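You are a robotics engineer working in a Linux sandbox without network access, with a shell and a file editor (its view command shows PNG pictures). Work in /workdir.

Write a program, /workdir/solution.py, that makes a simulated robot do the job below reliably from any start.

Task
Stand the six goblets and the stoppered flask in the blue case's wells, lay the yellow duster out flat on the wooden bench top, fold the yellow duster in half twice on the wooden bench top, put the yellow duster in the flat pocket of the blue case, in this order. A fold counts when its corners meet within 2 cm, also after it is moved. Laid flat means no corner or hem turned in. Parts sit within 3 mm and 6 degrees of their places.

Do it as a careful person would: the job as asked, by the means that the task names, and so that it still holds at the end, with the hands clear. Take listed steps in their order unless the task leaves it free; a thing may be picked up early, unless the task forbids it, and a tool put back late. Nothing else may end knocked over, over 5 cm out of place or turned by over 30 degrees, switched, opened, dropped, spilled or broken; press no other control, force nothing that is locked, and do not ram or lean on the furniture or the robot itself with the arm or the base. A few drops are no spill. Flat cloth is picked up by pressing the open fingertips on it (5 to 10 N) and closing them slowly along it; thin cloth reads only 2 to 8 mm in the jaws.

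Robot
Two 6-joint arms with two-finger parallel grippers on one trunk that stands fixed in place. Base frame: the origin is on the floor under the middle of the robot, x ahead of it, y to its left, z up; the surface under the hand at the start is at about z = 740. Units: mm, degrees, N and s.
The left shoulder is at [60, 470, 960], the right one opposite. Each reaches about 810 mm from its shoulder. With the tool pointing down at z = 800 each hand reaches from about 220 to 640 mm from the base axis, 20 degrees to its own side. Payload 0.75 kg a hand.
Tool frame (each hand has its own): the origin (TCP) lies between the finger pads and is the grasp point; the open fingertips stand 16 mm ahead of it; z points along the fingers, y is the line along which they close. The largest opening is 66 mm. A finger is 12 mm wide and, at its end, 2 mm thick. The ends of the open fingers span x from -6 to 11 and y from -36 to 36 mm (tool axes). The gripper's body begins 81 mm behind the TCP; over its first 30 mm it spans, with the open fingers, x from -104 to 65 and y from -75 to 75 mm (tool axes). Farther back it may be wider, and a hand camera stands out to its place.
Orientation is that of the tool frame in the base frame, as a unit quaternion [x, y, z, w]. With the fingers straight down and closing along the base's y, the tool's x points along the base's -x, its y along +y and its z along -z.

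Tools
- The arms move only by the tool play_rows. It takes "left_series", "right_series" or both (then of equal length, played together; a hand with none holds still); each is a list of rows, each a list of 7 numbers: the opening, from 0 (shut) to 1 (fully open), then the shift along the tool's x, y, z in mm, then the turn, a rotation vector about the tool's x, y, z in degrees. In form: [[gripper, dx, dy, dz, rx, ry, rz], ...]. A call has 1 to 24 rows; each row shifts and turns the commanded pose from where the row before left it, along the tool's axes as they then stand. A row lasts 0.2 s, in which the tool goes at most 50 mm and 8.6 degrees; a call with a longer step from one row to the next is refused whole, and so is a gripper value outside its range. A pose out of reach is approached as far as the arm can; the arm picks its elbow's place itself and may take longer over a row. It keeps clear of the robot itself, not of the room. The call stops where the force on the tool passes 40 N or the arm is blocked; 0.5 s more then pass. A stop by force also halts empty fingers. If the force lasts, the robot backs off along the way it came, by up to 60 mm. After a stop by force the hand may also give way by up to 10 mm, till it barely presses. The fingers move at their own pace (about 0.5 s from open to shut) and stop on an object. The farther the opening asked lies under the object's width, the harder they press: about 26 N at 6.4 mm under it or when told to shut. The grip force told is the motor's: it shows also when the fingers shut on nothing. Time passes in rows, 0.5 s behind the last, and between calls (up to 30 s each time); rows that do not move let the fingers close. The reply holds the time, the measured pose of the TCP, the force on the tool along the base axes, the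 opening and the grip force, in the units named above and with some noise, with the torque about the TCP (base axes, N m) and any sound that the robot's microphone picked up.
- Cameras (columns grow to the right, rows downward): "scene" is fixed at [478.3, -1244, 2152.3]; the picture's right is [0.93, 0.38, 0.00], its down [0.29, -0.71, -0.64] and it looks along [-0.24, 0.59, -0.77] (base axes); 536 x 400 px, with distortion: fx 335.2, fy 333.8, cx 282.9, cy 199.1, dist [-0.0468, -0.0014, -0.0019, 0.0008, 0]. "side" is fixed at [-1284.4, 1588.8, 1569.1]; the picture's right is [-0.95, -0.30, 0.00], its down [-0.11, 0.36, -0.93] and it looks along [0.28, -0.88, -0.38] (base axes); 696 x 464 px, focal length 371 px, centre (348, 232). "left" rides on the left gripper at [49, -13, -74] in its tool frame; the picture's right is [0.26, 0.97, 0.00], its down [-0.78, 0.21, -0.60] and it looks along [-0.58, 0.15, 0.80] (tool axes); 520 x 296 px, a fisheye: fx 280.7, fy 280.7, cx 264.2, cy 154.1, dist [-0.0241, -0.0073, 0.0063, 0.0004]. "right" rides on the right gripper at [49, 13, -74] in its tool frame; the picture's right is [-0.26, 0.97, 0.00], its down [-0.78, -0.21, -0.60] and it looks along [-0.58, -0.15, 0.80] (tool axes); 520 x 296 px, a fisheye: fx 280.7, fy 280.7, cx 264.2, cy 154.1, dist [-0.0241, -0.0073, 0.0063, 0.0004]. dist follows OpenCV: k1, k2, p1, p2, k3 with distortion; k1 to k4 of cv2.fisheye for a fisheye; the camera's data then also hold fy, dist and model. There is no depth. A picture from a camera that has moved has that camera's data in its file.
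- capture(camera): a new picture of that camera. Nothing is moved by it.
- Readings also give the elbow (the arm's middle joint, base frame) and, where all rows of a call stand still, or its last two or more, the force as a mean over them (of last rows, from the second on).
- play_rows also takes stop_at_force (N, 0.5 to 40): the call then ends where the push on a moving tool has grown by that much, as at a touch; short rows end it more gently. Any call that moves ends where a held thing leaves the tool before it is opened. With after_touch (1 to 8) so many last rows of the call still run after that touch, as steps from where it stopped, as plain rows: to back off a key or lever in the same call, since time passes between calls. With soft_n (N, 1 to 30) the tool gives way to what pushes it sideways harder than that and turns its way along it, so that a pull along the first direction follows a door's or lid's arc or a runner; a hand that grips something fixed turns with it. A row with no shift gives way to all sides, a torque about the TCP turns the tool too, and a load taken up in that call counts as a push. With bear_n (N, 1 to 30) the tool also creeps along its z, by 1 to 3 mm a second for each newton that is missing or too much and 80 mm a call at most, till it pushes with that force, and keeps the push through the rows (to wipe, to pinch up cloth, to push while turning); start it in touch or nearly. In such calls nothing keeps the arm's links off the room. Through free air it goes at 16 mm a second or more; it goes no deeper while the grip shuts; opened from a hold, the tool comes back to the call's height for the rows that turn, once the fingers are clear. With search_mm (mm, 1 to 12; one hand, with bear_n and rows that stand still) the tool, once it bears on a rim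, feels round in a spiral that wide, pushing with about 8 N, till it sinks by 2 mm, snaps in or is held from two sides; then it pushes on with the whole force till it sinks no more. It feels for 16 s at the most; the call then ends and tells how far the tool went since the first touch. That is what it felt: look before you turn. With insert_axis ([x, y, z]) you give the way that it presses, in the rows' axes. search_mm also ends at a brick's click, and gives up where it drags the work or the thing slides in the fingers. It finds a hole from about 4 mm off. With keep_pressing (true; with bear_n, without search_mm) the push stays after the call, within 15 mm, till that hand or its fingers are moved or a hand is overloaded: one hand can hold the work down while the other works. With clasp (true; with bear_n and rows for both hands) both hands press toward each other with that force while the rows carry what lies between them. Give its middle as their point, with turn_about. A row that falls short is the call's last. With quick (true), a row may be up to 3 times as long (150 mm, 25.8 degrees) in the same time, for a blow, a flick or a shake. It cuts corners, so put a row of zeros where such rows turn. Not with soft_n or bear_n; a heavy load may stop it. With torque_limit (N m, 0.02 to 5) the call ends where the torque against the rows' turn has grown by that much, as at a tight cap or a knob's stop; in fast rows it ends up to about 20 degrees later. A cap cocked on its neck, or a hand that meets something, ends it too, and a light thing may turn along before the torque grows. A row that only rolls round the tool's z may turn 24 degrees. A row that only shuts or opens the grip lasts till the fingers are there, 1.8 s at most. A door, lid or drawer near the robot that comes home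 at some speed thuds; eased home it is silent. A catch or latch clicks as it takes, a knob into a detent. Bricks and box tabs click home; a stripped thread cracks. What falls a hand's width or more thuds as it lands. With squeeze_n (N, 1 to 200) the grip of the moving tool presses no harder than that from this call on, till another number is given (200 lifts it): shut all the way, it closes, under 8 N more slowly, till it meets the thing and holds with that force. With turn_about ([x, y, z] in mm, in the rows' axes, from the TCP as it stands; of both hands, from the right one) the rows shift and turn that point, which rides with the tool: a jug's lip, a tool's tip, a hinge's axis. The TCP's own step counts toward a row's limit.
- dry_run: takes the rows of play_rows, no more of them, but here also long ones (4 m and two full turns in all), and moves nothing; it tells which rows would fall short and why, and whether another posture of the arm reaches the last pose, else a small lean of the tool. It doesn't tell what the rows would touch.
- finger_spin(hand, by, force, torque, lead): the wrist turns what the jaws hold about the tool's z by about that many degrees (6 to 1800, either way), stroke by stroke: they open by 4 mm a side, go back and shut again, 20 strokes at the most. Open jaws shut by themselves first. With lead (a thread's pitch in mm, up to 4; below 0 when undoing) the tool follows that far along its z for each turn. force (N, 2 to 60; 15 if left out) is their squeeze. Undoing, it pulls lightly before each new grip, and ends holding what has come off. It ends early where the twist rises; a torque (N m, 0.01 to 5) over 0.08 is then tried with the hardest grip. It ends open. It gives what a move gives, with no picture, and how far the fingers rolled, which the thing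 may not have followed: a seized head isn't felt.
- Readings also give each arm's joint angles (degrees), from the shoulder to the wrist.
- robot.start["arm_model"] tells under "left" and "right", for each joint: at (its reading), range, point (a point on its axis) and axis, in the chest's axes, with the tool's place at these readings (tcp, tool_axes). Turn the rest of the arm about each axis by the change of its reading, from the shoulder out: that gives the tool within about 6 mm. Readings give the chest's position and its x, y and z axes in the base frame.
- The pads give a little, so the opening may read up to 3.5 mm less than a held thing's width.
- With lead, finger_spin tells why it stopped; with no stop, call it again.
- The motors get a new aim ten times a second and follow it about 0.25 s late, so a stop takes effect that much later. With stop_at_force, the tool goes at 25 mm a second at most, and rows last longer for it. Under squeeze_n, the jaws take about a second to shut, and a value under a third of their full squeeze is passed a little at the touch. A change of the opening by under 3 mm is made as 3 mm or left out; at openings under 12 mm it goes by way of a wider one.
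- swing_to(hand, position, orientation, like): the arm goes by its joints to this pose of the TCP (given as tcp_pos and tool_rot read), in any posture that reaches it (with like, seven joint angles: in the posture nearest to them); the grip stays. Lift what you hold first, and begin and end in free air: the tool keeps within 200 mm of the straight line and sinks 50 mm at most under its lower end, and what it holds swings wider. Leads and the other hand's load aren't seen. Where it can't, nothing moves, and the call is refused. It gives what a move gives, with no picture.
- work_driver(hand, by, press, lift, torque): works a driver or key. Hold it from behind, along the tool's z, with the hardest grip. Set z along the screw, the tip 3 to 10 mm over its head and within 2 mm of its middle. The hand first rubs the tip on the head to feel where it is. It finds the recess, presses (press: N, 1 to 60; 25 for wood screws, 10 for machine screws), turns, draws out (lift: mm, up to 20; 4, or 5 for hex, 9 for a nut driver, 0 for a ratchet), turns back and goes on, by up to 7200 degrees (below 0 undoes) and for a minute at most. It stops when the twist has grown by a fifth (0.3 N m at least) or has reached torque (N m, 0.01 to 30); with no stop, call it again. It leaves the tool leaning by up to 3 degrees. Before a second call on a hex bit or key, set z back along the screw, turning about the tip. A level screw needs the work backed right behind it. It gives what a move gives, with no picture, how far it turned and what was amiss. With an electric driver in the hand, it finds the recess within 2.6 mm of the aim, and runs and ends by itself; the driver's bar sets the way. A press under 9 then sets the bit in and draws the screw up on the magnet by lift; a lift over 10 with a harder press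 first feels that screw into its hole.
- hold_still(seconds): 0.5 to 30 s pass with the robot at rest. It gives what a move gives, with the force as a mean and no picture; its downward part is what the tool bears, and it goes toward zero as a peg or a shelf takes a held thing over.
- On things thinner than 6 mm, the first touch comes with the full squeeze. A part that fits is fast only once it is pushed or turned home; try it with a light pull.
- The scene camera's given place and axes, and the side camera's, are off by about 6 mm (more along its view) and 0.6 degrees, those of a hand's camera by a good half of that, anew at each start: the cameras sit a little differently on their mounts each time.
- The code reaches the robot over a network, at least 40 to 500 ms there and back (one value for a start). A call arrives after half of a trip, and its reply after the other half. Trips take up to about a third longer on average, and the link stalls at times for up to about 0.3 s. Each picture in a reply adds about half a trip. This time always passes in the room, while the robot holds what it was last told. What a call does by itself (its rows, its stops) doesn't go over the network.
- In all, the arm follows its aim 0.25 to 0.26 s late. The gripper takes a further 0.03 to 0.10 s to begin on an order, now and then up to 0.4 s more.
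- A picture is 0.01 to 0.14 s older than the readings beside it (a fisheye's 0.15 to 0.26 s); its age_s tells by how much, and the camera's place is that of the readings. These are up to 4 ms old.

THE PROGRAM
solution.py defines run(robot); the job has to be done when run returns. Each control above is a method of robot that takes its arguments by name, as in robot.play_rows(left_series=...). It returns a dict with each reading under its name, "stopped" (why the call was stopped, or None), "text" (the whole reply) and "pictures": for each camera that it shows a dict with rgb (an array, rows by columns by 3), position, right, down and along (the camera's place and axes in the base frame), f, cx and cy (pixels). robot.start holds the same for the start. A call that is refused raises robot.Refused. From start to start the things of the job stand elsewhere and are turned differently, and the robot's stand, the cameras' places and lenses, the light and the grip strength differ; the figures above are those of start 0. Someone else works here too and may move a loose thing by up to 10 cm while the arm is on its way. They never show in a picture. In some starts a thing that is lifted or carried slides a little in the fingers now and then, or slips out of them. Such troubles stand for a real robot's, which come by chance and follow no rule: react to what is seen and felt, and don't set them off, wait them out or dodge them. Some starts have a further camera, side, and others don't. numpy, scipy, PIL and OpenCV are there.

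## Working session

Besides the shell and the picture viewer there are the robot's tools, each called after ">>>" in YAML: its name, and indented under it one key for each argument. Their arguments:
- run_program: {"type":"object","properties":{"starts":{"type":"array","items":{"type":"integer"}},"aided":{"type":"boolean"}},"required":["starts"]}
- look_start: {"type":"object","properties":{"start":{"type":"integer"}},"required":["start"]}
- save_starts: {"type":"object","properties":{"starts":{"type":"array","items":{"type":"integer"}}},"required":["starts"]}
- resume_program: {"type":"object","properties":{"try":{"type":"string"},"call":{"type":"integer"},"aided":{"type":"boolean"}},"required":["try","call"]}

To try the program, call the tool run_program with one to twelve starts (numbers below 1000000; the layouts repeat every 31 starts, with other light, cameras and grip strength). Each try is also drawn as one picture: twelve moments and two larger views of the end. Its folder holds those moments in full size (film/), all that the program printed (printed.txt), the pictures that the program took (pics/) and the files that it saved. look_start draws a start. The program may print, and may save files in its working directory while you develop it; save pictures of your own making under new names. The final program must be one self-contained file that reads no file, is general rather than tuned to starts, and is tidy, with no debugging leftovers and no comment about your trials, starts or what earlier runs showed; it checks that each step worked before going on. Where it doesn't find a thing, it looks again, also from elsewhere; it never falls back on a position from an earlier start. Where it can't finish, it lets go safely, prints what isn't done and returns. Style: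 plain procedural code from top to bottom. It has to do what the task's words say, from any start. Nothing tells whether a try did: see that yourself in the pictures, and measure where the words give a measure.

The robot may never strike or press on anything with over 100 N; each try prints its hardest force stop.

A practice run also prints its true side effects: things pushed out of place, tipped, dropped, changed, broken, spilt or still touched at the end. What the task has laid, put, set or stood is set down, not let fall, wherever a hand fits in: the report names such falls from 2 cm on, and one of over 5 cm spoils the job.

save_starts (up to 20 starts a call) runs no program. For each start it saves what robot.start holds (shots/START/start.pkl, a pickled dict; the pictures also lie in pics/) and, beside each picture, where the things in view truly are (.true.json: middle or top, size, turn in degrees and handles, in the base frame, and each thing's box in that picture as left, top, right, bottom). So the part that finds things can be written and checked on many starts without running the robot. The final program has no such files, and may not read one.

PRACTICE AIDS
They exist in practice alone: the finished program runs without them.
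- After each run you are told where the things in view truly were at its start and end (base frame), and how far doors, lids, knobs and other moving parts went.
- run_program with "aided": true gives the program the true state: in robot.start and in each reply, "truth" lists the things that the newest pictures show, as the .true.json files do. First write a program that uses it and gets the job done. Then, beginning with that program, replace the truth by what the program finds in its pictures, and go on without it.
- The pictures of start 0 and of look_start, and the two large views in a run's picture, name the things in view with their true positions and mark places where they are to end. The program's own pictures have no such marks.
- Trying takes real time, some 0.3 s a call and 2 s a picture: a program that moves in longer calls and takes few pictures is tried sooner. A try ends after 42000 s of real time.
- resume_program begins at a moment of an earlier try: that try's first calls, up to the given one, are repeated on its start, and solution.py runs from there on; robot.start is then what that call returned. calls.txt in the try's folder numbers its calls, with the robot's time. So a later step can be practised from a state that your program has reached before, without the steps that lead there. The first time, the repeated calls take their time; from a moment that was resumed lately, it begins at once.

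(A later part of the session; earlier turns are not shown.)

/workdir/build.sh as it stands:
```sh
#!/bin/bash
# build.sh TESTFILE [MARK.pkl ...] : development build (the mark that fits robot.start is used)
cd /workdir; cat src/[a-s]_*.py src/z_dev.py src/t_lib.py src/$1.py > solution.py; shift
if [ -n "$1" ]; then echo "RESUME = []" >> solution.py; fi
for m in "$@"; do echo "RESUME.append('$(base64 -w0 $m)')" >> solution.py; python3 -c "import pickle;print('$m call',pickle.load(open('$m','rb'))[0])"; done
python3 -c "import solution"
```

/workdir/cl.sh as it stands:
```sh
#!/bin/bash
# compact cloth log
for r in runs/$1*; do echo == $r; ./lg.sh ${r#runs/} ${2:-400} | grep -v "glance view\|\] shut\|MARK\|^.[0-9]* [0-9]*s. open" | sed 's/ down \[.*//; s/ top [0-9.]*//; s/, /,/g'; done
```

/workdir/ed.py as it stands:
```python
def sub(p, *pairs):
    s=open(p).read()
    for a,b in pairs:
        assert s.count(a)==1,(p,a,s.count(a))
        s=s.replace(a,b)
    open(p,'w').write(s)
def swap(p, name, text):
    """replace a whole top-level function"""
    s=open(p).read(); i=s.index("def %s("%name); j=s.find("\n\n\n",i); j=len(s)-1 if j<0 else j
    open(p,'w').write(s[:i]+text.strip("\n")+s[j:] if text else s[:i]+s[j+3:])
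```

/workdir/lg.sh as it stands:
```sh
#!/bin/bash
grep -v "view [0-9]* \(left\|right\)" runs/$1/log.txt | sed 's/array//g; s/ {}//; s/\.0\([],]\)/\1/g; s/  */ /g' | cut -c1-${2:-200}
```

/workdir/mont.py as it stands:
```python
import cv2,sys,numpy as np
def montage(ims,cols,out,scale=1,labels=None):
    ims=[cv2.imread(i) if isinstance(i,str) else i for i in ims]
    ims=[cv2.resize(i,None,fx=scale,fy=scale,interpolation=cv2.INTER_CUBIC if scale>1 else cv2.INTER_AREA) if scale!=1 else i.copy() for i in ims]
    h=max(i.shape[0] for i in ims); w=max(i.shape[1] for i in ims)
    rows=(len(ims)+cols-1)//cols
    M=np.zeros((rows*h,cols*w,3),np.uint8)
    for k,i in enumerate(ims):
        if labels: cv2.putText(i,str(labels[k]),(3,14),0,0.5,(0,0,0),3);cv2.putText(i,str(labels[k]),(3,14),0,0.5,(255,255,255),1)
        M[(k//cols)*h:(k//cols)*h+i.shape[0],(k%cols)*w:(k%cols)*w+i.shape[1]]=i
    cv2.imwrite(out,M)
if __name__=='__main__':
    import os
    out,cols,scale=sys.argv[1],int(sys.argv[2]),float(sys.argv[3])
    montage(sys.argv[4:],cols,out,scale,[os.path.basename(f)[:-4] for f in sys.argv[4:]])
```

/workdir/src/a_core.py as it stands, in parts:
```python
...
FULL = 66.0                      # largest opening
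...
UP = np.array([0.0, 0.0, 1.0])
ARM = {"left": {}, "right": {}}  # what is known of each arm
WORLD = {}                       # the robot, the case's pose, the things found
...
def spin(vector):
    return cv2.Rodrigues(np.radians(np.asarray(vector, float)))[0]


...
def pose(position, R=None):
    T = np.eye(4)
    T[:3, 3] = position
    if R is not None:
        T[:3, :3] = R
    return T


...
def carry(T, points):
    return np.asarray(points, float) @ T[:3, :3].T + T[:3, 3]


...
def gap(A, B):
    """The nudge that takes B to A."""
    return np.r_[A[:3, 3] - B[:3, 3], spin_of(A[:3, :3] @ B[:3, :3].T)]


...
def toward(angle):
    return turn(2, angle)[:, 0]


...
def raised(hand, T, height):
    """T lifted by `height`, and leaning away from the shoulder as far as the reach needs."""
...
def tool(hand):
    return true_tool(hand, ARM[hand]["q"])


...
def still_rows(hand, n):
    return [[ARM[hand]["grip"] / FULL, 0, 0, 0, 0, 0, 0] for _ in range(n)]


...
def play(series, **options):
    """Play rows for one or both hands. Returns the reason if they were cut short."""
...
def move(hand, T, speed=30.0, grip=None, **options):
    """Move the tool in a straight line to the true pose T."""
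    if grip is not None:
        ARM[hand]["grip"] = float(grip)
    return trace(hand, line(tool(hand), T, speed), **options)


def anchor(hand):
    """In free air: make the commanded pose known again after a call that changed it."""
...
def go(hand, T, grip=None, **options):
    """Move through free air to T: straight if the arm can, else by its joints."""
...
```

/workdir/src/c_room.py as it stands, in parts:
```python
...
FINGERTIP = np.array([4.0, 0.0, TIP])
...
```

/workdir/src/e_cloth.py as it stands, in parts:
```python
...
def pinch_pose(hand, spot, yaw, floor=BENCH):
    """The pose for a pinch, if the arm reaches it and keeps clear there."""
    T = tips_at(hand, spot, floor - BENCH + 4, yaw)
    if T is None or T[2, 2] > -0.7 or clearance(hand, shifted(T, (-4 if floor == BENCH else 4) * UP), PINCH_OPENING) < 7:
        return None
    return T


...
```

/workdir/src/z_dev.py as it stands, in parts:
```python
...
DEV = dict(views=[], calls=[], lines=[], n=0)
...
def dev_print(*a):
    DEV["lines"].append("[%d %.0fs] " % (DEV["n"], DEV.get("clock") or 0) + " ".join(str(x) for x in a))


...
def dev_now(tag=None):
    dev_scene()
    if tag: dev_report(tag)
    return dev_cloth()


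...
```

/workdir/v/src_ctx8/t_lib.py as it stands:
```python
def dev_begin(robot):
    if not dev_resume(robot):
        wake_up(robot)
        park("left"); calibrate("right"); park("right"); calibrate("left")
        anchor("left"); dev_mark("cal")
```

```bash
cd /workdir && ./cl.sh 065 | cut -c1-170 | grep -v "map view\| then " | head -60; wc -l runs/065_start3/calls.txt; sed -n '225,275p' runs/065_start3/calls.txt | cut -c1-120; cat src/z_dev.py | sed -n 1,80p
```

```text
== runs/065_start3
[220 418s] lack 45 at [-95. 172.]
[223 431s] drag [393. 400.] [-59. -86.] 60 miss [11.5 -0.6 -4.8 -1.1 -1.7 0.6] [5.7 0.1 9.7]
[229 444s] turned open 0.82 corners [[513,466,741],[566,198,741],[297,173,741],[328,347,741]] sides [274,270,177,220,365,281]
[229 444s] lack 69 at [-155. 121.]
[232 454s] drag [492. 356.] [-34. 54.] 42 miss [13. -8.6 -4.5 -0.4 -2.7 -0.9] [ 8.5 -3.8 8.9]
[237 463s] turned open 0.81 corners [[483,506,741],[575,247,741],[320,165,741],[326,350,741]] sides [275,268,185,221,378,270]
[237 463s] lack 75 at [-177. 86.]
[240 475s] drag [513. 290.] [36. 50.] 26 miss [-1.3 -3.3 -5.5 0.2 -0.3 -0.4] [-11.7 1.7 7.5]
[245 485s] turned open 0.92 corners [[460,521,741],[622,315,741],[418,138,742],[326,350,741]] sides [262,270,231,217,385,299]
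[245 485s] lack 50 at [-196. 17.]
[248 496s] drag [546. 315.] [71. 8.] 4 miss [ 0. -4.1 -5.5 -0.3 0. -0. ] [-19. 4. 7.6]
[254 507s] turned open 0.96 corners [[509,521,741],[690,319,741],[491,137,742],[376,345,741]] sides [273,270,238,221,385,316]
[254 507s] lack 41 at [-196. 7.]
[257 521s] drag [466. 329.] [-206. 8.] 1 miss [11.9 -6.9 -4.6 -1.4 -2.3 -0.3] [ 7.9 -3.3 10.8]
[261 525s] over the edge open 0.84 corners [[307,530,741],[498,339,741],[315,144,743],[239,328,635]] sides [270,267,226,237,385,279]
[264 535s] drag [382. 338.] [160. 0.] 0 miss [-0.1 -1.7 -5.6 0.1 -0.3 -0.5] [-12.7 2.6 7. ]
[270 546s] scraped open 0.98 corners [[467,530,741],[654,332,741],[458,146,742],[272,339,743]] sides [272,270,268,273,384,382]
[270 546s] flat? 76510 sides [273. 278. 279. 273.] dents [0.9 6.5 5.9 5.3] hollow 4.5 doubt 0
[271 548s] frame [[260,337],[452,143],[651,331],[458,532]] goal [354. 266.] 86
[275 564s] drag [326. 329.] [ -64. -155.] 42 miss [ 3.1 0.3 -4.9 -0.3 -0.3 -0.3] [-2.9 7.4 7.9]
[279 571s] frame [[208,154],[483,121],[524,388],[246,431]] goal [354. 266.] 86
[285 586s] pinch left [384. 396. 744.] yaw -99 tilt 0
[288 594s] width 1.9
[292 604s] pinch right [347. 151. 744.] yaw 81 tilt 32
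[295 611s] width 1.7
[298 621s] stretch [ 1.6 18.9 -1.2] span 263 [(1.9,([ 2.4,-1.9,0.1])),(1.7,([1.3,2. ,4. ]))]
[300 623s] skew 3.7 drift 15
[301 623s] hanging open 0.09 corners [[440,411,790],[446,418,789],[445,152,767],[429,140,799]] sides [9,267,38,271,260,279]
[309 646s] FOLD1 area 41806 sides [155,278,141,282] dents [5,7,3,0] open 0.52 corners [[408,399,741],[422,405,741],[433,135,746],[401,127,741]] APART [15,34]
[312 651s] bench end 715 0.28211743 [ 400. 524. 1317.] board says 706.547038825423
[312 651s] to end [ 0. 330.] -1 size 278
[316 668s] drag [353. 354.] [ -1. 170.] -1 miss [ 1.8 -0.6 -4.2 -0. -0.1 0. ] [-6.8 -2.4 6.8]
[321 678s] to end [ 0. 164.] 2 size 278
[324 687s] drag [352. 520.] [ 2. 124.] 2 miss [ 2.8 -0.4 -3.2 0.2 -0.2 -0. ] [-4.7 -5.1 7.4]
[330 696s] to end [ 0. 46.] 2 size 278
[333 705s] drag [355. 638.] [ 2. 46.] 2 miss [ 2.1 1.5 -3.1 -0.1 -0.1 0.3] [-6.4 -5.4 3. ]
[339 713s] to end [ 0. 10.] 2 size 278
[342 721s] drag [356. 674.] [ 2. 10.] 2 miss [ 1.4 -0.7 -2.8 -0.3 0. 0.6] [-5.1 -4.9 5.2]
[348 729s] to end [ 0. -0.] 2 size 278
[348 729s] at end area 41806 sides [154,266,143,290] dents [54,52,316,343] open 0.51 corners [[420,722,722],[434,726,720],[433,463,746],[401,456,741]] APART [15,33]
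[352 742s] clamp tip [379.8 715.7 739.3] 7.3 [ -7.5 -10.6 5.8] [381. 718. 741. -92. 48. -90.]
[353 742s] clamped open 0.51 corners [[417,723,732],[428,737,746],[434,466,746],[402,458,741]] sides [23,271,34,266,258,281]
[360 759s] File "solution.py",line 2623,in run | File "solution.py",line 2693,in main | File "solution.py",line 1705,in second_fold | File "solution.py",line 1548,in resu
[360 759s] real time 685
312 runs/065_start3/calls.txt
225 556.6 s play_rows
226 558.4 s play_rows
227 563.9 s play_rows
228 565.5 s play_rows
229 566.6 s swing_to
230 570.7 s play_rows
231 571.1 s capture
232 572.6 s play_rows
233 578.4 s play_rows
234 580.6 s play_rows
235 582.4 s play_rows
236 584.0 s play_rows
237 586.1 s play_rows
238 591.3 s play_rows
239 592.6 s play_rows
240 593.8 s swing_to
241 598.0 s play_rows
242 599.9 s play_rows
243 601.6 s play_rows
244 603.8 s play_rows
245 608.7 s play_rows
246 610.1 s play_rows
247 611.3 s swing_to
248 614.5 s play_rows
249 616.4 s play_rows
250 620.6 s play_rows
251 621.7 s play_rows
252 622.9 s swing_to
253 623.4 s capture
254 624.8 s play_rows
255 629.9 s play_rows
256 632.2 s play_rows
257 634.0 s play_rows
258 638.2 s play_rows
259 644.0 s play_rows
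260 646.1 s play_rows
261 646.6 s capture
262 648.1 s play_rows
263 650.9 s play_rows
264 651.4 s capture
265 657.4 s play_rows
266 660.3 s play_rows
267 662.0 s play_rows
268 667.6 s play_rows
269 669.2 s play_rows
270 670.4 s swing_to
271 676.2 s play_rows
272 677.9 s play_rows
273 678.4 s capture
274 680.9 s play_rows
275 682.6 s play_rows


# ---------------------------------------------------------------- development harness
import pickle, time, traceback
DEV = dict(views=[], calls=[], lines=[], n=0)
RESUME = None
np.set_printoptions(linewidth=200, suppress=True, precision=1)


class Spy:
    def __init__(self, robot):
        self._r, self.start, self.Refused = robot, robot.start, robot.Refused
        DEV["truth"] = robot.start.get("truth"); DEV["clock"] = robot.start.get("clock")

    def __getattr__(self, name):
        def call(**k):
            r = getattr(self._r, name)(**k)
            DEV["n"] += 1
            DEV["truth"] = r.get("truth")
            for t in dev_truth("blue presentation case"): WORLD.setdefault("true_case", np.r_[t["centre"][:2], 0])
            DEV["clock"] = r.get("clock", DEV.get("clock"))
            DEV["calls"].append((DEV["n"], name, {a: b for a, b in k.items() if "series" not in a}, r["text"], r.get("truth")))
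            return r
        return call


def dev_print(*a):
    DEV["lines"].append("[%d %.0fs] " % (DEV["n"], DEV.get("clock") or 0) + " ".join(str(x) for x in a))


def dev_view(view):
    view["id"] = len(DEV["views"]); view["call"] = DEV["n"]; view["truth"] = DEV.get("truth")
    view["tools"] = {h: tool(h) for h in ARM}; view["mount"] = mount(view["hand"]); view["case"] = WORLD.get("case")
    DEV["views"].append(view)


def dev_truth(name):
    return [t for t in DEV.get("truth") or [] if t["name"] == name]


def dev_map():
    """truth frame -> program frame"""
    return WORLD["board"] @ pose(-WORLD["true_case"])


def dev_cloth():
    t = dev_truth("yellow duster")
    if not t:
        dev_scene(); t = dev_truth("yellow duster")
    if not t:
        return None
    return carry(dev_map(), t[0]["own_corners"])


def dev_report(tag):
    t = dev_truth("yellow duster")
    if t:
        c = dev_cloth()
        dev_print(tag, "open", t[0]["lies_open"], "top", t[0]["top_z"], "corners", c.round().tolist(),
                  "sides", [round(length(c[i] - c[(i + 1) % 4])) for i in range(4)] + [round(length(c[i] - c[i + 2])) for i in range(2)], {k: v for k, v in t[0].items() if k not in ("name", "centre", "corners", "top_z", "own_corners", "lies_open", "box")})


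def dev_now(tag=None):
    dev_scene()
    if tag: dev_report(tag)
    return dev_cloth()


def dev_mark(name):
    take_readings(WORLD["robot"].play_rows(left_series=still_rows("left", 1)))
    dev_print("MARK", name, "call", DEV["n"])
    pickle.dump((DEV["n"], ARM, {k: v for k, v in WORLD.items() if k not in ("robot", "views")}), open("mark_%s.pkl" % name, "wb"))


def dev_resume(robot):
    if not RESUME:
        return False
    import base64
    marks = [pickle.loads(base64.b64decode(m)) for m in RESUME]
    def off(m):
```

```bash
cd /workdir && sed -n '219,225p' runs/065_start3/calls.txt; grep MARK runs/065_start3/log.txt; sed -n 80,110p src/z_dev.py
```

```text
219 542.9 s play_rows
220 543.3 s capture
221 546.5 s play_rows
222 546.9 s capture
223 548.5 s play_rows
224 554.3 s play_rows
225 556.6 s play_rows
[271 548s] MARK flat call 271
[280 573s] MARK placed call 280
[302 625s] MARK fold1up call 302
[310 648s] MARK fold1 call 310
[349 731s] MARK atend2 call 349
    def off(m):
        if "left_tcp_pos" not in robot.start: return 0
        return sum(length(chain(h, m[1][h]["q"])[0][:3, 3] - robot.start[h + "_tcp_pos"]) for h in ARM)
    DEV["n"], arm, world = min(marks, key=off)
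    for h in ARM: ARM[h].update(arm[h])
    WORLD.update(world); WORLD["robot"] = robot; WORLD.setdefault("board", WORLD["case"]); WORLD.setdefault("misses", []); WORLD.setdefault("seated", []); WORLD.setdefault("in vain", [])
    if "left_tcp_pos" in robot.start:
        take_readings(robot.start)
        for h in ARM:
            if np.abs(ARM[h]["q"] - arm[h]["q"]).max() > 0.5: ARM[h].update(anchored=False, command=chain(h, ARM[h]["q"])[0], grip=0.0 if ARM[h]["width"] < 10 else FULL); anchor(h)
    if "lens" not in ARM["left"]: v = snap("left"); ARM["left"]["lens"] = {k: v[k] for k in ("f", "fy", "cx", "cy", "dist")}; DEV["views"].clear()
    return True


def dev_scene():
    WORLD["robot"].capture(camera="scene")


def dev_save():
    for v in DEV["views"]:
        for k in [k for k, x in v.items() if k != "rgb" and isinstance(x, np.ndarray) and x.size > 20000]:
            del v[k]
    pickle.dump(dict(views=DEV["views"], calls=DEV["calls"], arm=ARM, world={k: v for k, v in WORLD.items() if k != "robot"},
                     extra=DEV.get("extra"), shown=DEV.get("shown")), open("log.pkl", "wb"))
    open("log.txt", "w").write("\n".join(DEV["lines"]) + "\n")


def run(robot):
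    t = time.time()
    try:
        main(Spy(robot))
```

>>> resume_program:
  try: "065_start3"
  call: 223
  aided: true

```text
start 3: the program ran to its end; ended at 682 s after 54 calls; force stops 0; side effects: none; picture: runs/067_start3/film.png
truly, at the start (base frame, mm): small goblet middle [522.0, -309.0, 782.0], turned 81.0 degrees; small goblet middle [310.0, -241.0, 782.0], turned -147.0 degrees; small goblet middle [375.0, -161.0, 782.0], turned -26.0 degrees; small goblet middle [423.0, -244.0, 782.0], turned -159.0 degrees; small goblet middle [484.0, -172.0, 782.0], turned -30.0 degrees; small goblet middle [450.0, -302.0, 782.0], turned -76.0 degrees; engraved flask middle [555.0, -175.0, 805.0], turned -90.0 degrees; flask stopper middle [511.0, -257.0, 771.0], turned 36.0 degrees; yellow duster middle [518.0, 335.0, 757.0], its own corners [[425.0, 293.0, 741.0], [437.0, 372.0, 741.0], [604.0, 340.0, 741.0], [515.0, 242.0, 741.0]], 29% lying open; wooden bench top top [630.0, 110.0, 740.0], turned 90.0 degrees; flat pocket of the blue case top [384.0, -17.0, 756.0], turned 90.0 degrees; goblet set board middle [445.0, -110.0, 753.0], turned -90.0 degrees; blue presentation case middle [445.0, -17.0, 767.0], turned -90.0 degrees
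truly, at the end (base frame, mm): small goblet middle [522.0, -309.0, 782.0], turned 81.0 degrees; small goblet middle [310.0, -241.0, 782.0], turned -147.0 degrees; small goblet middle [375.0, -161.0, 782.0], turned -26.0 degrees; small goblet middle [423.0, -244.0, 782.0], turned -159.0 degrees; small goblet middle [484.0, -172.0, 782.0], turned -30.0 degrees; small goblet middle [450.0, -302.0, 782.0], turned -76.0 degrees; engraved flask middle [555.0, -175.0, 805.0], turned -90.0 degrees; yellow duster middle [353.0, 263.0, 744.0], its own corners [[406.0, 393.0, 741.0], [418.0, 403.0, 741.0], [435.0, 133.0, 744.0], [402.0, 152.0, 741.0]], 53% lying open; wooden bench top top [630.0, 110.0, 740.0], turned 90.0 degrees; flat pocket of the blue case top [384.0, -17.0, 756.0], turned 90.0 degrees; goblet set board middle [445.0, -110.0, 753.0], turned -90.0 degrees
truly, parts that move: brown carton left bottom flap turns from 90 (shut) to 0 (open) degrees: 0 at the start, 0 to 0 on the way, 0 at the end; brown carton front bottom flap turns from 90 (shut) to 0 (open) degrees: 0 at the start, 0 to 0 on the way, 0 at the end
                       ^^^^^^^^^^^^^^^^^^^^^^^^^^
<run_path>.GiveUp: dev budget
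```

```bash
cd /workdir && ./cl.sh 067 | cut -c1-220 | grep -v "map view\| then "; cat up.py | head -30
```

```text
== runs/067_start3
[274 553s] flat? 76588 sides [273. 279. 279. 273.] dents [1.4 5.6 5.5 5.2] hollow 3.6 doubt 0
[274 553s] flat? 76588 sides [273. 279. 279. 273.] dents [1.4 5.6 5.5 5.2] hollow 3.6 doubt 0
[274 553s] FLAT open 0.98 corners [[467,530,741],[654,332,741],[458,146,742],[272,339,743]] sides [272,270,268,273,384,382]
[275 555s] frame [[260,337],[453,144],[651,330],[459,532]] goal [354. 266.] 86
[278 568s] drag [327. 330.] [ -65. -155.] 42 miss [ 4.2 1.8 -4.9 0. -0.2 0. ] [-3.6 6.5 8.4]
[284 580s] right sees [[0.1,1],[-1,0.1]] [-2.8 -2.2]
[284 580s] frame [[210,149],[487,125],[519,394],[238,427]] goal [354. 266.] 86
[290 596s] pinch left [379. 396. 744.] yaw -97 tilt 0
[293 606s] width 2.1
[297 614s] pinch right [352. 148. 744.] yaw 83 tilt 32
[300 624s] width 2.1
[303 634s] stretch [ 1.3 12.2 -0.3] span 254 [(2.1,([ 2.4,-2.8,0.3])),(2.1,([-1.2,-0.9,3. ]))]
[305 636s] skew 4.2 drift 17
[306 636s] hanging open 0.1 corners [[444,409,793],[451,415,791],[441,151,765],[426,153,802]] sides [9,265,40,257,260,263]
[315 660s] FOLD1 area 41234 sides [156,275,142,274] dents [2,7,3,1] open 0.53 corners [[407,390,741],[419,399,741],[433,129,744],[401,149,741]] APART [16,38]
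[316 662s] MISHAP the first fold is not in the middle
[317 662s] mishap open 0.53 corners [[407,390,741],[419,399,741],[433,129,744],[401,149,741]] sides [16,271,38,241,262,252]
[325 681s] flat? 40725 sides [154. 276. 140. 274.] dents [2.6 5.8 4.3 4.7] hollow 4.1 doubt 0
[325 681s] SPREAD
[325 681s] File "solution.py",line 2665,in run | File "solution.py",line 2731,in main | File "solution.py",line 1825,in see_to_duster | File "solution.py",line 2718,in dev_budget | <run_path>.GiveUp: dev budget
[325 681s] real time 305
import pickle,numpy as np,cv2,sys
from mont import montage
# up.py RUN cols scale [ids] : views turned upright (+ maps) -> v/a.png
L=pickle.load(open('/workdir/runs/%s/log.pkl'%sys.argv[1],'rb')); V=L['views']; S=L.get('shown') or {}
if len(sys.argv)>4: V=[V[int(i)] for i in sys.argv[4].split(',')]
ims=[];lab=[]
for v in V:
    ims.append(v['rgb'][::-1,::-1,::-1].copy()); lab.append(str(v['id'])+v['hand'][0]+' c%d'%v['call'])
    if v['id'] in S: ims.append(cv2.resize(S[v['id']][:,:,::-1],(296,296),interpolation=cv2.INTER_AREA)); lab.append('map')
montage(ims,int(sys.argv[2]),'/workdir/v/a.png',float(sys.argv[3]),lab)
```

```bash
cd /workdir && cut -c1-260 runs/067_start3/log.txt | sed -n 5,26p; cat src/e_cloth.py
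```

```text
[275 555s] MARK flat call 275
[275 555s] frame [[260.0, 337.0], [453.0, 144.0], [651.0, 330.0], [459.0, 532.0]] goal [354. 266.] 86
[275 555s]  open 0.98 top 748.0 corners [[467.0, 530.0, 741.0], [654.0, 332.0, 741.0], [458.0, 146.0, 742.0], [272.0, 339.0, 743.0]] sides [272, 270, 268, 273, 384, 382] {}
[278 568s] drag [327. 330.] [ -65. -155.] 42 miss [ 4.2  1.8 -4.9  0.  -0.2  0. ] [-3.6  6.5  8.4]
[282 575s] map view 1 n 1 area 77094.0 open 0.98
[284 580s] right sees [[0.1, 1.0], [-1.0, 0.1]] [-2.8 -2.2]
[284 580s] glance view 2 n 1 area 71210.0 open 0.98
[284 580s] frame [[210.0, 149.0], [487.0, 125.0], [519.0, 394.0], [238.0, 427.0]] goal [354. 266.] 86
[284 580s]  open 0.98 top 748.0 corners [[250.0, 419.0, 741.0], [520.0, 384.0, 741.0], [489.0, 119.0, 743.0], [221.0, 145.0, 742.0]] sides [272, 267, 270, 275, 384, 383] {}
[285 582s] MARK placed call 285
[290 596s] pinch left [379. 396. 744.] yaw -97 tilt 0 down [-1.2  0.1 -5.5  0.1  0.1 -0. ] [-2.9  0.3 10. ]
[293 606s]  width 2.1
[297 614s] pinch right [352. 148. 744.] yaw 83 tilt 32 down [ 0.5  5.8  1.   1.  -0.3  0.1] [ -7.3 -13.8   9.2]
[300 624s]  width 2.1
[303 634s] stretch [ 1.3 12.2 -0.3] span 254 [(2.1, array([ 2.4, -2.8,  0.3])), (2.1, array([-1.2, -0.9,  3. ]))]
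[305 636s] skew 4.2 drift 17
[306 636s] hanging open 0.1 top 927.0 corners [[444.0, 409.0, 793.0], [451.0, 415.0, 791.0], [441.0, 151.0, 765.0], [426.0, 153.0, 802.0]] sides [9, 265, 40, 257, 260, 263] {}
[307 638s] MARK fold1up call 307
[315 660s] map view 3 n 1 area 41234.0 open 0.53
[315 660s] FOLD1 area 41234 sides [156, 275, 142, 274] dents [2, 7, 3, 1] open 0.53 corners [[407, 390, 741], [419, 399, 741], [433, 129, 744], [401, 149, 741]] APART [16, 38]
[316 662s] MARK fold1 call 316
[316 662s] MISHAP the first fold is not in the middle


# ---------------------------------------------------------------- handling the duster

DUSTER = 278.0                   # length of its sides
PINCH_OPENING = 36.0


def tip_of(hand):
    return carry(tool(hand), FINGERTIP)


def yaw_of(hand):
    return heading(tool(hand)[:2, 1]) - 90


def nearest_yaw(hand, spot, pleat):
    """Of the two yaws that make a pleat along `pleat`, the one that twists the wrist less."""
    ahead = bearing(hand, spot)
    return ahead + wrapped(2 * (pleat - ahead)) / 2


def tool_at(tip, yaw, tilt, roll=0.0):
    R = aimed(yaw, tilt) @ turn(2, roll)
    return pose(np.asarray(tip) - R @ FINGERTIP, R)


def stance(T):
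    """A pose as the fingertips' place, its yaw, its tilt and its roll."""
    tilt = np.degrees(np.arccos(np.clip(-T[2, 2], -1, 1)))
    yaw = heading(T[:, 2]) if tilt > 20 else heading(T[:, 1]) - 90
    return np.r_[carry(T, FINGERTIP), wrapped(yaw), tilt, heading(aimed(yaw, tilt).T @ T[:3, 0])]


def wheel(A, B):
    """Poses from A to B with the fingertips going straight, while yaw, tilt and roll each change evenly."""
    return [tool_at(s[:3], *s[3:]) for s in np.linspace(stance(A), stance(B), 25)[1:]]


def tips_at(hand, spot, height, yaw, tilt=0.0):
    """The pose with the fingertips `height` over a spot of the bench, tilted as far as the reach needs."""
    for t in np.arange(tilt, 91, 2.0):
        T = tool_at((spot[0], spot[1], BENCH + height), yaw, t)
        if reachable(hand, T) and reachable(hand, shifted(T, 8 * toward(bearing(hand, spot)))):
            return T
    return None


def leaning(hand, spot, height, yaw):
    """As tips_at, but leaning away from the shoulder whatever the yaw."""
    ahead = bearing(hand, spot)
    for lean in np.arange(0, 91, 2.0):
        T = tool_at((spot[0], spot[1], BENCH + height), ahead, lean, ahead - yaw)
        if reachable(hand, T) and reachable(hand, shifted(T, 8 * toward(ahead))):
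            return T
    return None


def held_at(hand, spot, height, yaw, tilt=34.0):
    """The pose for holding cloth over a spot: at `height`, or as much higher as the case needs.

    The right hand is tilted by at least `tilt`, which keeps its bracket from the left hand."""
    ahead = bearing(hand, spot)
    if hand == "right":
        slack = np.interp(length(np.asarray(spot) - shoulder(hand)[:2]), (660, 750), (28, 3)) * np.interp(height, (420, 600), (1, 0))
        yaw = np.clip(yaw, ahead - slack, ahead + slack)
    for more in range(0, 150, 5):
        T = tips_at(hand, spot, height + more, yaw, tilt) if hand == "right" else leaning(hand, spot, height + more, yaw)
        if T is not None and clearance(hand, T, 0) > 9:
            return T
    return None


def board_side():
    """How far to the left the board reaches."""
    return float(carry(WORLD["board"], [[-165, 107, 0], [165, 107, 0]])[:, 1].max())


def holds_cloth(hand):
    return ARM[hand]["grip"] == 0 and ARM[hand]["width"] > 0.7


def lead(tracks, speed=20.0, **options):
    """Lead the hands through their lists of poses in one smooth move, and check that they keep their hold."""
    paths, poses = {hand: [] for hand in tracks}, {hand: tool(hand) for hand in tracks}
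    holders = [hand for hand in ARM if holds_cloth(hand)]
    for goals in zip(*tracks.values()):
        goals = dict(zip(tracks, goals))
        if any(T is None or true_joints(hand, T, USUAL) is None for hand, T in goals.items()):
            raise Mishap("the duster is out of reach")
        n = max(len(line(poses[hand], T, speed)) for hand, T in goals.items())
        for hand, T in goals.items():
            q = paths[hand][-1] if paths[hand] else ARM[hand]["q"]
            paths[hand] += (joint_path(hand, line(poses[hand], T, n=n), q)
                            or list(np.linspace(q, true_joints(hand, T, q), n + 1)[1:]))
        poses = goals
    why = follow(paths, **options)
    if holders and (why or not all(map(holds_cloth, holders))):
        raise Mishap(why or "the duster slipped out")


def pinch_pose(hand, spot, yaw, floor=BENCH):
    """The pose for a pinch, if the arm reaches it and keeps clear there."""
    T = tips_at(hand, spot, floor - BENCH + 4, yaw)
    if T is None or T[2, 2] > -0.7 or clearance(hand, shifted(T, (-4 if floor == BENCH else 4) * UP), PINCH_OPENING) < 7:
        return None
    return T


def pinch(hand, T):
    """Press the fingertips on the cloth, close them along it and lift a little. Tells whether they hold it."""
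    far = length(tool(hand)[:2, 3] - T[:2, 3]) > 60
    if (far and go(hand, raised(hand, T, np.clip(tool(hand)[2, 3] - T[2, 3], 60, 170)), grip=PINCH_OPENING)
            or go(hand, raised(hand, T, 40), grip=PINCH_OPENING) or move(hand, T, speed=14)):
        raise Mishap("the way to the duster is not free")
    press = dict(bear_n=6, insert_axis=(T[:3, :3].T @ -UP).tolist())
    play({hand: still_rows(hand, 6)}, **press)
    dev_print("pinch", hand, carry(T, FINGERTIP).round(), "yaw", round(yaw_of(hand)), "tilt", round(np.degrees(np.arccos(-T[2, 2]))), "down", gap(tool(hand), T).round(1), ARM[hand]["force"])  #DEV
    for _ in range(3):
        widths = np.r_[np.arange(ARM[hand]["width"] - 4, 0, -4), 0, 0, 0]
        if not play({hand: [[w / FULL, 0.05 * (-1) ** k, 0, 0, 0, 0, 0] for k, w in enumerate(widths)]}, **press):
            break
    ARM[hand]["grip"] = 0.0
    move(hand, raised(hand, T, 14), speed=12)
    anchor(hand)
    dev_print(" width", ARM[hand]["width"])  #DEV
    return holds_cloth(hand)


def let_go(hands, rise=70.0):
    for hand in hands:
        ARM[hand]["grip"] = 30.0
    play({hand: still_rows(hand, 2) for hand in hands})
    lead({hand: [raised(hand, tool(hand), rise)] for hand in hands}, speed=18)


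def drag(spot, shift, swivel=0.0, opening=56.0, across=False, floor=BENCH, back=0.0):
    """Press the left fingertips on the cloth and draw it along the bench, turning it by `swivel`, and then `back` a little."""
    yaw = nearest_yaw("left", spot, (90 if across else heading(shift)) - swivel / 2)
    T, end = pinch_pose("left", spot, yaw, floor), pinch_pose("left", spot + shift, yaw + swivel, floor)
    if T is None or end is None:
        return False
    go("left", raised("left", T, 45), grip=opening)
    move("left", T, speed=14)
    press = dict(bear_n=3, insert_axis=(T[:3, :3].T @ -UP).tolist())
    trace("left", [T] * 5 + line(T, end, n=int(min(max(length(shift) / 10, abs(swivel) / 4) + 1, 17))), rest=1, **press)
    dev_print("drag", np.round(spot), np.round(shift), round(swivel), "miss", gap(tool("left"), end).round(1), ARM["left"]["force"])  #DEV
    miss = gap(end, tool("left")) * (1, 1, 0, 0, 0, 1)
    if length(miss[:2]) > 5:
        trace("left", line(tool("left"), nudged(tool("left"), 0.7 * miss), n=3), rest=1, **press)
        dev_print(" then", gap(tool("left"), end).round(1), ARM["left"]["force"])  #DEV
    if back:
        trace("left", line(tool("left"), shifted(tool("left"), -back * np.r_[unit(shift), 0]), n=4), rest=1, **press)
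    move("left", raised("left", tool("left"), 45), speed=16)
    anchor("left")
    return True


def slide(shape, shift, swivel):
    """Shift and turn the flat duster, pulling it where it follows by itself."""
    middle, way = shape["middle"], unit(shift)
    aside = np.clip(107 ** 2 * np.radians(swivel) / max(length(shift), 1), -85, 85) * np.array([way[1], -way[0]])
    for ahead, share in product((135, 110, 85, 65, 45, 25, 0), (1, 0.6, 0.2)):
        arm = ahead * way + share * aside
        moved = shift + turn(2, swivel)[:2, :2] @ arm - arm
        if (depth_in(shape, middle + arm) > 36 and min(0, moved[0]) + (middle + arm)[0] > BENCH_EDGE + 25
                and drag(middle + arm, moved, swivel)):
            return


def stretch():
    """Draw the left hand outward till the cloth between the hands is taut; returns the span."""
    for _ in range(3):
        before = tip_of("left")
        outward = unit((before - tip_of("right")) * [1, 1, 0])
        play({"left": still_rows("left", 16)}, bear_n=2, insert_axis=(tool("left")[:3, :3].T @ outward).tolist())
        dev_print("stretch", (tip_of("left") - before).round(1), "span", round(length(tip_of("left") - tip_of("right"))), [(ARM[h]["width"], ARM[h]["force"]) for h in ARM])  #DEV
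        if length(tip_of("left") - before) < 25:
            break
    span = length(tip_of("left") - tip_of("right"))
    lead({"left": [shifted(tool("left"), -12 * outward)]})
    anchor("left")
    return span


def clamp(hand):
    ARM[hand]["grip"] = 0.0
    play({hand: [[width / FULL, 0, 0, 0, 0, 0, 0] for width in (54, 42, 30, 18, 6, 0, 0)]})
    return holds_cloth(hand)


def free_middle():
    """The middle of the free part of the bench."""
    return np.array([420.0, board_side() + 225])


def point_down(hand):
    """Bring a hand, however its wrist is turned, to its own side of the free bench with the fingers slanting down."""
    spot = (320, board_side() + 30) if hand == "right" else (350, board_side() + 330)
    goal = held_at(hand, spot, 400, -90 * SIDE[hand])
    for _ in range(3):
        anchor(hand)
        if not follow({hand: joint_path(hand, wheel(tool(hand), goal)) or joint_line(hand, true_joints(hand, goal, USUAL))}):
            return


def withdraw(hand):
    """Open a hand wherever it is, and take it up and aside."""
    set_grip(hand, 40 if tip_of(hand)[2] < RIM + 30 else FULL)
    if tool(hand)[2, 2] > 0:
        point_down(hand)
    elif tip_of(hand)[2] < 950:
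        go(hand, raised(hand, tool(hand), 960 - tip_of(hand)[2]))
    park(hand)


def put_duster_down():
    """Whichever hand holds the duster lowers it onto the bench; both hands go clear."""
    holder = next((hand for hand in ARM if holds_cloth(hand)), "left")
    withdraw(OTHER[holder])
    x, y, z = tip_of(holder)
    if holds_cloth(holder) and (z > BENCH + 45 or y < board_side() or x < BENCH_EDGE + 30):
        if z < BENCH + 330:
            go(holder, raised(holder, tool(holder), BENCH + 330 - z))
        point_down(holder)
        stations = ((360, 250, 360), (420, 240, 200), (520, 220, 40)) if holder == "left" else ((290, 100, 360), (320, 90, 180), (370, 60, 50))
        for x, y, height in stations:
            go(holder, held_at(holder, (x, board_side() + y), height, -75 * SIDE[holder]))
    withdraw(holder)
```

View /workdir/runs/067_start3/film.png

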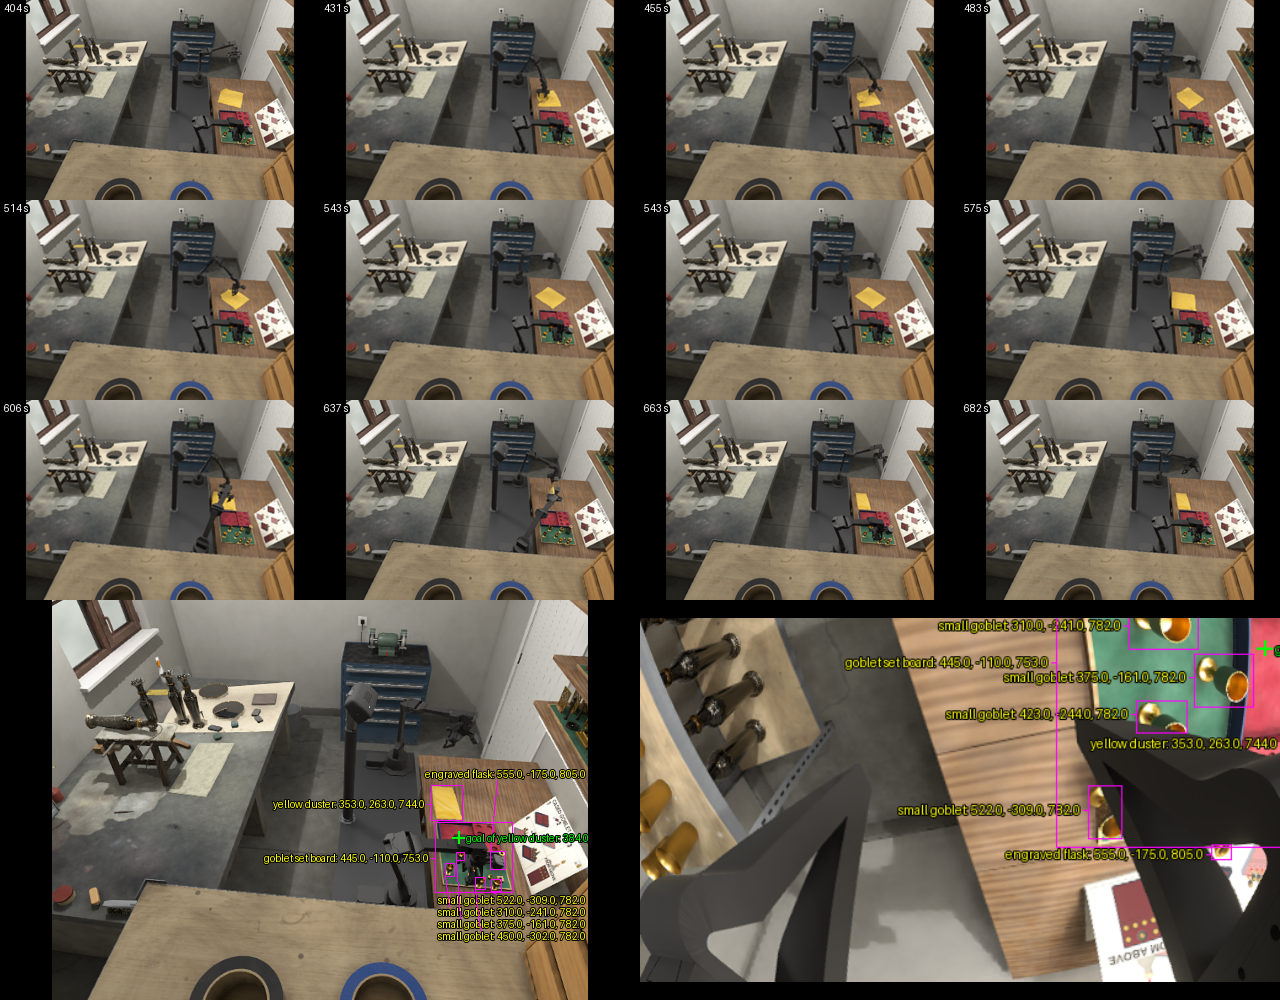

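```bash
cd /workdir && sed -n 1,428p src/a_core.py | grep -n "^def \|^[A-Z_]* = " && sed -n '/^def play/,/^def go/p' src/a_core.py && cat src/t_fold.py src/t_lib.py
```

```text
11:BENCH_EDGE = 232.0               # x of the bench's near edge
12:SIDE = {"left": 1, "right": -1}
13:OTHER = {"left": "right", "right": "left"}
14:FULL = 66.0                      # largest opening
15:TIP = 16.0                       # fingertips ahead of the TCP
16:UP = np.array([0.0, 0.0, 1.0])
18:ARM = {"left": {}, "right": {}}  # what is known of each arm
19:WORLD = {}                       # the robot, the case's pose, the things found
32:def turn(axis, angle):
41:def spin(vector):
45:def spin_of(R):
49:def pose(position, R=None):
57:def inverse(T):
61:def carry(T, points):
65:def shifted(T, shift):
69:def nudged(T, x):
74:def gap(A, B):
79:def unit(v):
84:def length(v):
88:def heading(v):
92:def toward(angle):
96:def wrapped(angle):
100:def aimed(yaw, tilt=0.0):
107:LINKS = np.array([[0, 0, 0], [60, 0, 299.85], [0, 0, 300], [0, 0, 0], [0, 0, 0], [0, 0, 199.8]])
108:JOINT_AXES = (2, 1, 1, 2, 1, 2)
109:JOINT_LOW = np.array([-170, -95, 32, -165, -98, -168])
110:JOINT_HIGH = np.array([170, 68, 172, 165, 121, 168])
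111:USUAL = np.array([0, 0, 0, 0, 90, 0])                # a wrist that points the fingers down
112:STIFFNESS = np.array([50, 270, 250, 80, 45, 12])     # of the joints, N m per radian
114:ERROR_SPREAD = np.array([7, 7, 4, .5, .5, .5, 1.2, 1, 1, 2.5, 2.5, 2.5, .06, .15, .5, .5,
118:def shoulder(hand):
122:def bearing(hand, point):
126:def chain(hand, q):
138:def joints_for(hand, T, near):
158:def gravity_load(hand, q):
170:def joint_errors(hand, q, errors):
174:def base_error(hand, errors):
179:def true_tool(hand, q):
184:def true_joints(hand, T, near):
194:def reachable(hand, T):
200:def raised(hand, T, height):
210:def mount(hand):
215:def tool(hand):
219:def camera_model(hand, q):
235:def fit_errors(hand):
252:def read_pose(reply, hand):
256:def take_readings(reply):
267:def wake_up(robot):
281:def lag_scale(hand, q):
286:def rows_between(A, B, grip):
295:def still_rows(hand, n):
299:def line(A, B, speed=30.0, n=None):
306:def joint_path(hand, poses, q=None):
318:def commands_for(hand, path):
336:def play(series, **options):
352:def follow(paths, rest=0, grips=None, **options):
375:def trace(hand, poses, **options):
382:def move(hand, T, speed=30.0, grip=None, **options):
389:def anchor(hand):
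406:def joint_line(hand, goal, q=None):
412:def go(hand, T, grip=None, **options):
426:def set_grip(hand, width, **options):
def play(series, **options):
    """Play rows for one or both hands. Returns the reason if they were cut short."""
    count = len(next(iter(series.values())))
    for first in range(0, count, 24):
        parts = {hand + "_series": rows[first:first + 24] for hand, rows in series.items()}
        reply = take_readings(WORLD["robot"].play_rows(**parts, **options))
        why = reply["stopped"] or ("out of reach" if "out of reach" in reply["text"] else None)
        if why or "bear_n" in options:
            for hand in series:
                ARM[hand].update(command=chain(hand, ARM[hand]["q"])[0], anchored=False)
        if why:
            dev_print("stopped:", why)  #DEV
            return why
    return None


def follow(paths, rest=0, grips=None, **options):
    """Lead one or both hands along paths of motor angles of equal length."""
    plans = {hand: commands_for(hand, path) for hand, path in paths.items()}
    series = {hand: [] for hand in paths}
    for k in range(len(next(iter(paths.values())))):
        for hand in paths if grips is not None else ():
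            ARM[hand]["grip"] = float(grips[k])
        steps = {hand: rows_between(ARM[hand]["command"], plans[hand][0][k], ARM[hand]["grip"])
                 for hand in paths}
        most = max(len(rows) for rows in steps.values())
        for hand, rows in steps.items():
            series[hand] += rows + still_rows(hand, most - len(rows))
            ARM[hand]["command"] = plans[hand][0][k]
    why = play({hand: rows + still_rows(hand, rest) for hand, rows in series.items()}, **options)
    for hand, (_, aim, travel) in plans.items():
        arm = ARM[hand]
        if arm["anchored"] and not options:
            seen = (aim - arm["q"]) / lag_scale(hand, arm["q"])
            for k, moved in enumerate((travel > 1.5, travel < -1.5)):
                arm["lag"][k] += 0.2 * moved * np.clip(seen - arm["lag"][k], -0.3, 0.3)
    return why


def trace(hand, poses, **options):
    path = joint_path(hand, poses)
    if path is None:
        raise GiveUp("a move of the %s hand is out of its reach" % hand)
    return follow({hand: path}, **options)


def move(hand, T, speed=30.0, grip=None, **options):
    """Move the tool in a straight line to the true pose T."""
    if grip is not None:
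        ARM[hand]["grip"] = float(grip)
    return trace(hand, line(tool(hand), T, speed), **options)


def anchor(hand):
    """In free air: make the commanded pose known again after a call that changed it."""
    arm = ARM[hand]
    if arm["anchored"]:
        return
    T = chain(hand, arm["q"] + arm["lag"].mean(0) * lag_scale(hand, arm["q"]))[0]
    q = arm["q"]
    try:
        take_readings(WORLD["robot"].swing_to(
            hand=hand, position=T[:3, 3].tolist(), orientation=Rotation.from_matrix(T[:3, :3]).as_quat().tolist(),
            like=[float(a) for a in (q[0], q[1], 0, q[2], q[3], q[4], q[5])]))
    except WORLD["robot"].Refused as refusal:
        dev_print("anchor refused", refusal)  #DEV
        return
    arm.update(command=T, anchored=True)


def joint_line(hand, goal, q=None):
    q = ARM[hand]["q"] if q is None else q
    n = int(max(1, np.ceil(np.max(np.abs(goal - q) / [4, 4, 5, 7, 7, 7]))))
    return [q + (goal - q) * k / n for k in range(1, n + 1)]


def go(hand, T, grip=None, **options):

def main(robot):
    dev_begin(robot)
    DEV["budget"] = 0
    park("right")
    see_to_duster()
    dev_print("CLOTH DONE")


def dev_begin(robot):
    if not dev_resume(robot):
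        wake_up(robot)
        park("left"); calibrate("right"); park("right"); calibrate("left")
        anchor("left"); dev_mark("cal")
```

```bash
cd /workdir && cat > src/t_pinch.py <<'EOF'


def trial(hand, spot, yaw, roll, force, opening=36.0, soft=None):
    T = pinch_pose(hand, spot, yaw)
    tip = carry(T, FINGERTIP)
    R = spin(roll * toward(yaw)) @ T[:3, :3]
    T = pose(tip - R @ FINGERTIP, R)
    before = dev_now()
    go(hand, raised(hand, T, 40), grip=opening); move(hand, T, speed=14, rest=2)
    tq = lambda: np.round(WORLD["robot"]._last[hand + "_torque"] @ toward(yaw), 2)
    t0 = tq()
    press = dict(bear_n=force, insert_axis=(T[:3, :3].T @ -UP).tolist())
    play({hand: still_rows(hand, 8)}, **press)
    t1, g1, f1 = tq(), gap(tool(hand), T).round(1), ARM[hand]["force"]
    mid = dev_now()
    widths = np.r_[np.arange(ARM[hand]["width"] - 4, 0, -4), 0, 0, 0]
    play({hand: [[w / FULL, 0.05 * (-1) ** k, 0, 0, 0, 0, 0] for k, w in enumerate(widths)]}, **press)
    ARM[hand]["grip"] = 0.0
    g2 = gap(tool(hand), T).round(1)
    after = dev_now()
    dev_print("TRIAL", hand, spot, "roll", roll, "F", force, "tq", t0, t1, tq(), "gap", g1, g2, f1, "width", ARM[hand]["width"])
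    dev_print("   moved by press", (mid - before)[:, :2].round().tolist(), "by closing", (after - mid)[:, :2].round().tolist())
    ARM[hand]["grip"] = 36.0
    play({hand: still_rows(hand, 3)})
    move(hand, raised(hand, T, 30), speed=12); anchor(hand)


def main(robot):
    dev_begin(robot)
    for spot, roll, force in (((352, 148), 0, 6), ((296, 152), 2.5, 6), ((324, 182), -2.5, 6)):
        trial("right", spot, 83, roll, force)
EOF
python3 - <<'EOF'
from ed import sub
sub('src/z_dev.py', ('            DEV["n"] += 1\n', '            DEV["n"] += 1\n            if "left_torque" in r: self._last = {a: np.array(b) for a, b in r.items() if "torque" in a}\n'))
EOF
sed -n '/^def spin(/,/^def spin_of/p' src/a_core.py; ./build.sh t_pinch runs/067_start3/mark_placed.pkl; sed -n '10,16p' runs/067_start3/calls.txt | head -3; grep -n "58[0-9]\.[0-9] s" runs/067_start3/calls.txt
```

```text
def spin(vector):
    return cv2.Rodrigues(np.radians(np.asarray(vector, float)))[0]


def spin_of(R):
runs/067_start3/mark_placed.pkl call 285
10 16.9 s play_rows
11 17.4 s capture
12 20.0 s play_rows
236:236 580.4 s capture
237:237 581.9 s play_rows
238:238 587.6 s play_rows
239:239 589.9 s play_rows
```

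>>> resume_program:
  try: "067_start3"
  call: 237
  aided: true

```text
start 3: the program ran to its end; ended at 627 s after 20 calls; force stops 0; side effects: none; picture: runs/068_start3/film.png
truly, at the start (base frame, mm): small goblet middle [522.0, -309.0, 782.0], turned 81.0 degrees; small goblet middle [310.0, -241.0, 782.0], turned -147.0 degrees; small goblet middle [375.0, -161.0, 782.0], turned -26.0 degrees; small goblet middle [423.0, -244.0, 782.0], turned -159.0 degrees; small goblet middle [484.0, -172.0, 782.0], turned -30.0 degrees; small goblet middle [450.0, -302.0, 782.0], turned -76.0 degrees; engraved flask middle [555.0, -175.0, 805.0], turned -90.0 degrees; flask stopper middle [511.0, -257.0, 771.0], turned 36.0 degrees; yellow duster middle [518.0, 335.0, 757.0], its own corners [[425.0, 293.0, 741.0], [437.0, 372.0, 741.0], [604.0, 340.0, 741.0], [515.0, 242.0, 741.0]], 29% lying open; wooden bench top top [630.0, 110.0, 740.0], turned 90.0 degrees; flat pocket of the blue case top [384.0, -17.0, 756.0], turned 90.0 degrees; goblet set board middle [445.0, -110.0, 753.0], turned -90.0 degrees; blue presentation case middle [445.0, -17.0, 767.0], turned -90.0 degrees
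truly, at the end (base frame, mm): small goblet middle [522.0, -309.0, 782.0], turned 81.0 degrees; small goblet middle [310.0, -241.0, 782.0], turned -147.0 degrees; small goblet middle [375.0, -161.0, 782.0], turned -26.0 degrees; small goblet middle [423.0, -244.0, 782.0], turned -159.0 degrees; small goblet middle [484.0, -172.0, 782.0], turned -30.0 degrees; small goblet middle [450.0, -302.0, 782.0], turned -76.0 degrees; engraved flask middle [555.0, -175.0, 805.0], turned -90.0 degrees; flask stopper middle [511.0, -257.0, 771.0], turned 36.0 degrees; yellow duster middle [370.0, 268.0, 743.0], its own corners [[247.0, 415.0, 741.0], [518.0, 382.0, 741.0], [480.0, 115.0, 742.0], [240.0, 147.0, 745.0]], 93% lying open; wooden bench top top [630.0, 110.0, 740.0], turned 90.0 degrees; flat pocket of the blue case top [384.0, -17.0, 756.0], turned 90.0 degrees; blue presentation case middle [445.0, -17.0, 767.0], turned -90.0 degrees; goblet set board middle [445.0, -110.0, 753.0], turned -90.0 degrees; brown carton front bottom flap middle [611.0, 195.0, 472.0], turned to 0.0 degrees (shut 90.0, open 0.0)
truly, parts that move: brown carton left bottom flap turns from 90 (shut) to 0 (open) degrees: 0 at the start, 0 to 0 on the way, 0 at the end; brown carton front bottom flap turns from 90 (shut) to 0 (open) degrees: 0 at the start, 0 to 0 on the way, 0 at the end
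                    ~^^^^^^^^
TypeError: 'NoneType' object is not subscriptable
```

```bash
cd /workdir && cut -c1-260 runs/068_start3/log.txt
```

```text
[292 600s] TRIAL right (352, 148) roll 0 F 6 tq 0.04 0.01 0.29 gap [ 2.1  5.3  0.9  1.  -0.4 -0.1] [ 3.5  8.8  0.5  1.9 -0.4 -0.3] [ -6.8 -12.    9.3] width 2.1
[292 600s]    moved by press [[0.0, 0.0], [0.0, 0.0], [-1.0, 0.0], [4.0, -0.0]] by closing [[-3.0, -6.0], [-1.0, -7.0], [-21.0, -11.0], [41.0, -5.0]]
[302 622s] TRIAL right (296, 152) roll 2.5 F 6 tq -0.21 -0.21 -0.07 gap [-0.4  0.3 -0.2  0.1  0.5 -0.2] [ 3.3  1.5 -0.   0.5  0.2 -0.2] [ 1.8  3.6 10.8] width 2.1
[302 622s]    moved by press [[0.0, 0.0], [0.0, 0.0], [0.0, 0.0], [-2.0, 1.0]] by closing [[-2.0, -4.0], [0.0, 0.0], [1.0, -0.0], [26.0, 4.0]]
[305 627s] File "solution.py", line 2666, in run | File "solution.py", line 2757, in main | File "solution.py", line 2731, in trial | File "solution.py", line 62, in carry | TypeError: 'NoneType' object is not subscriptable
[305 627s] real time 123
```

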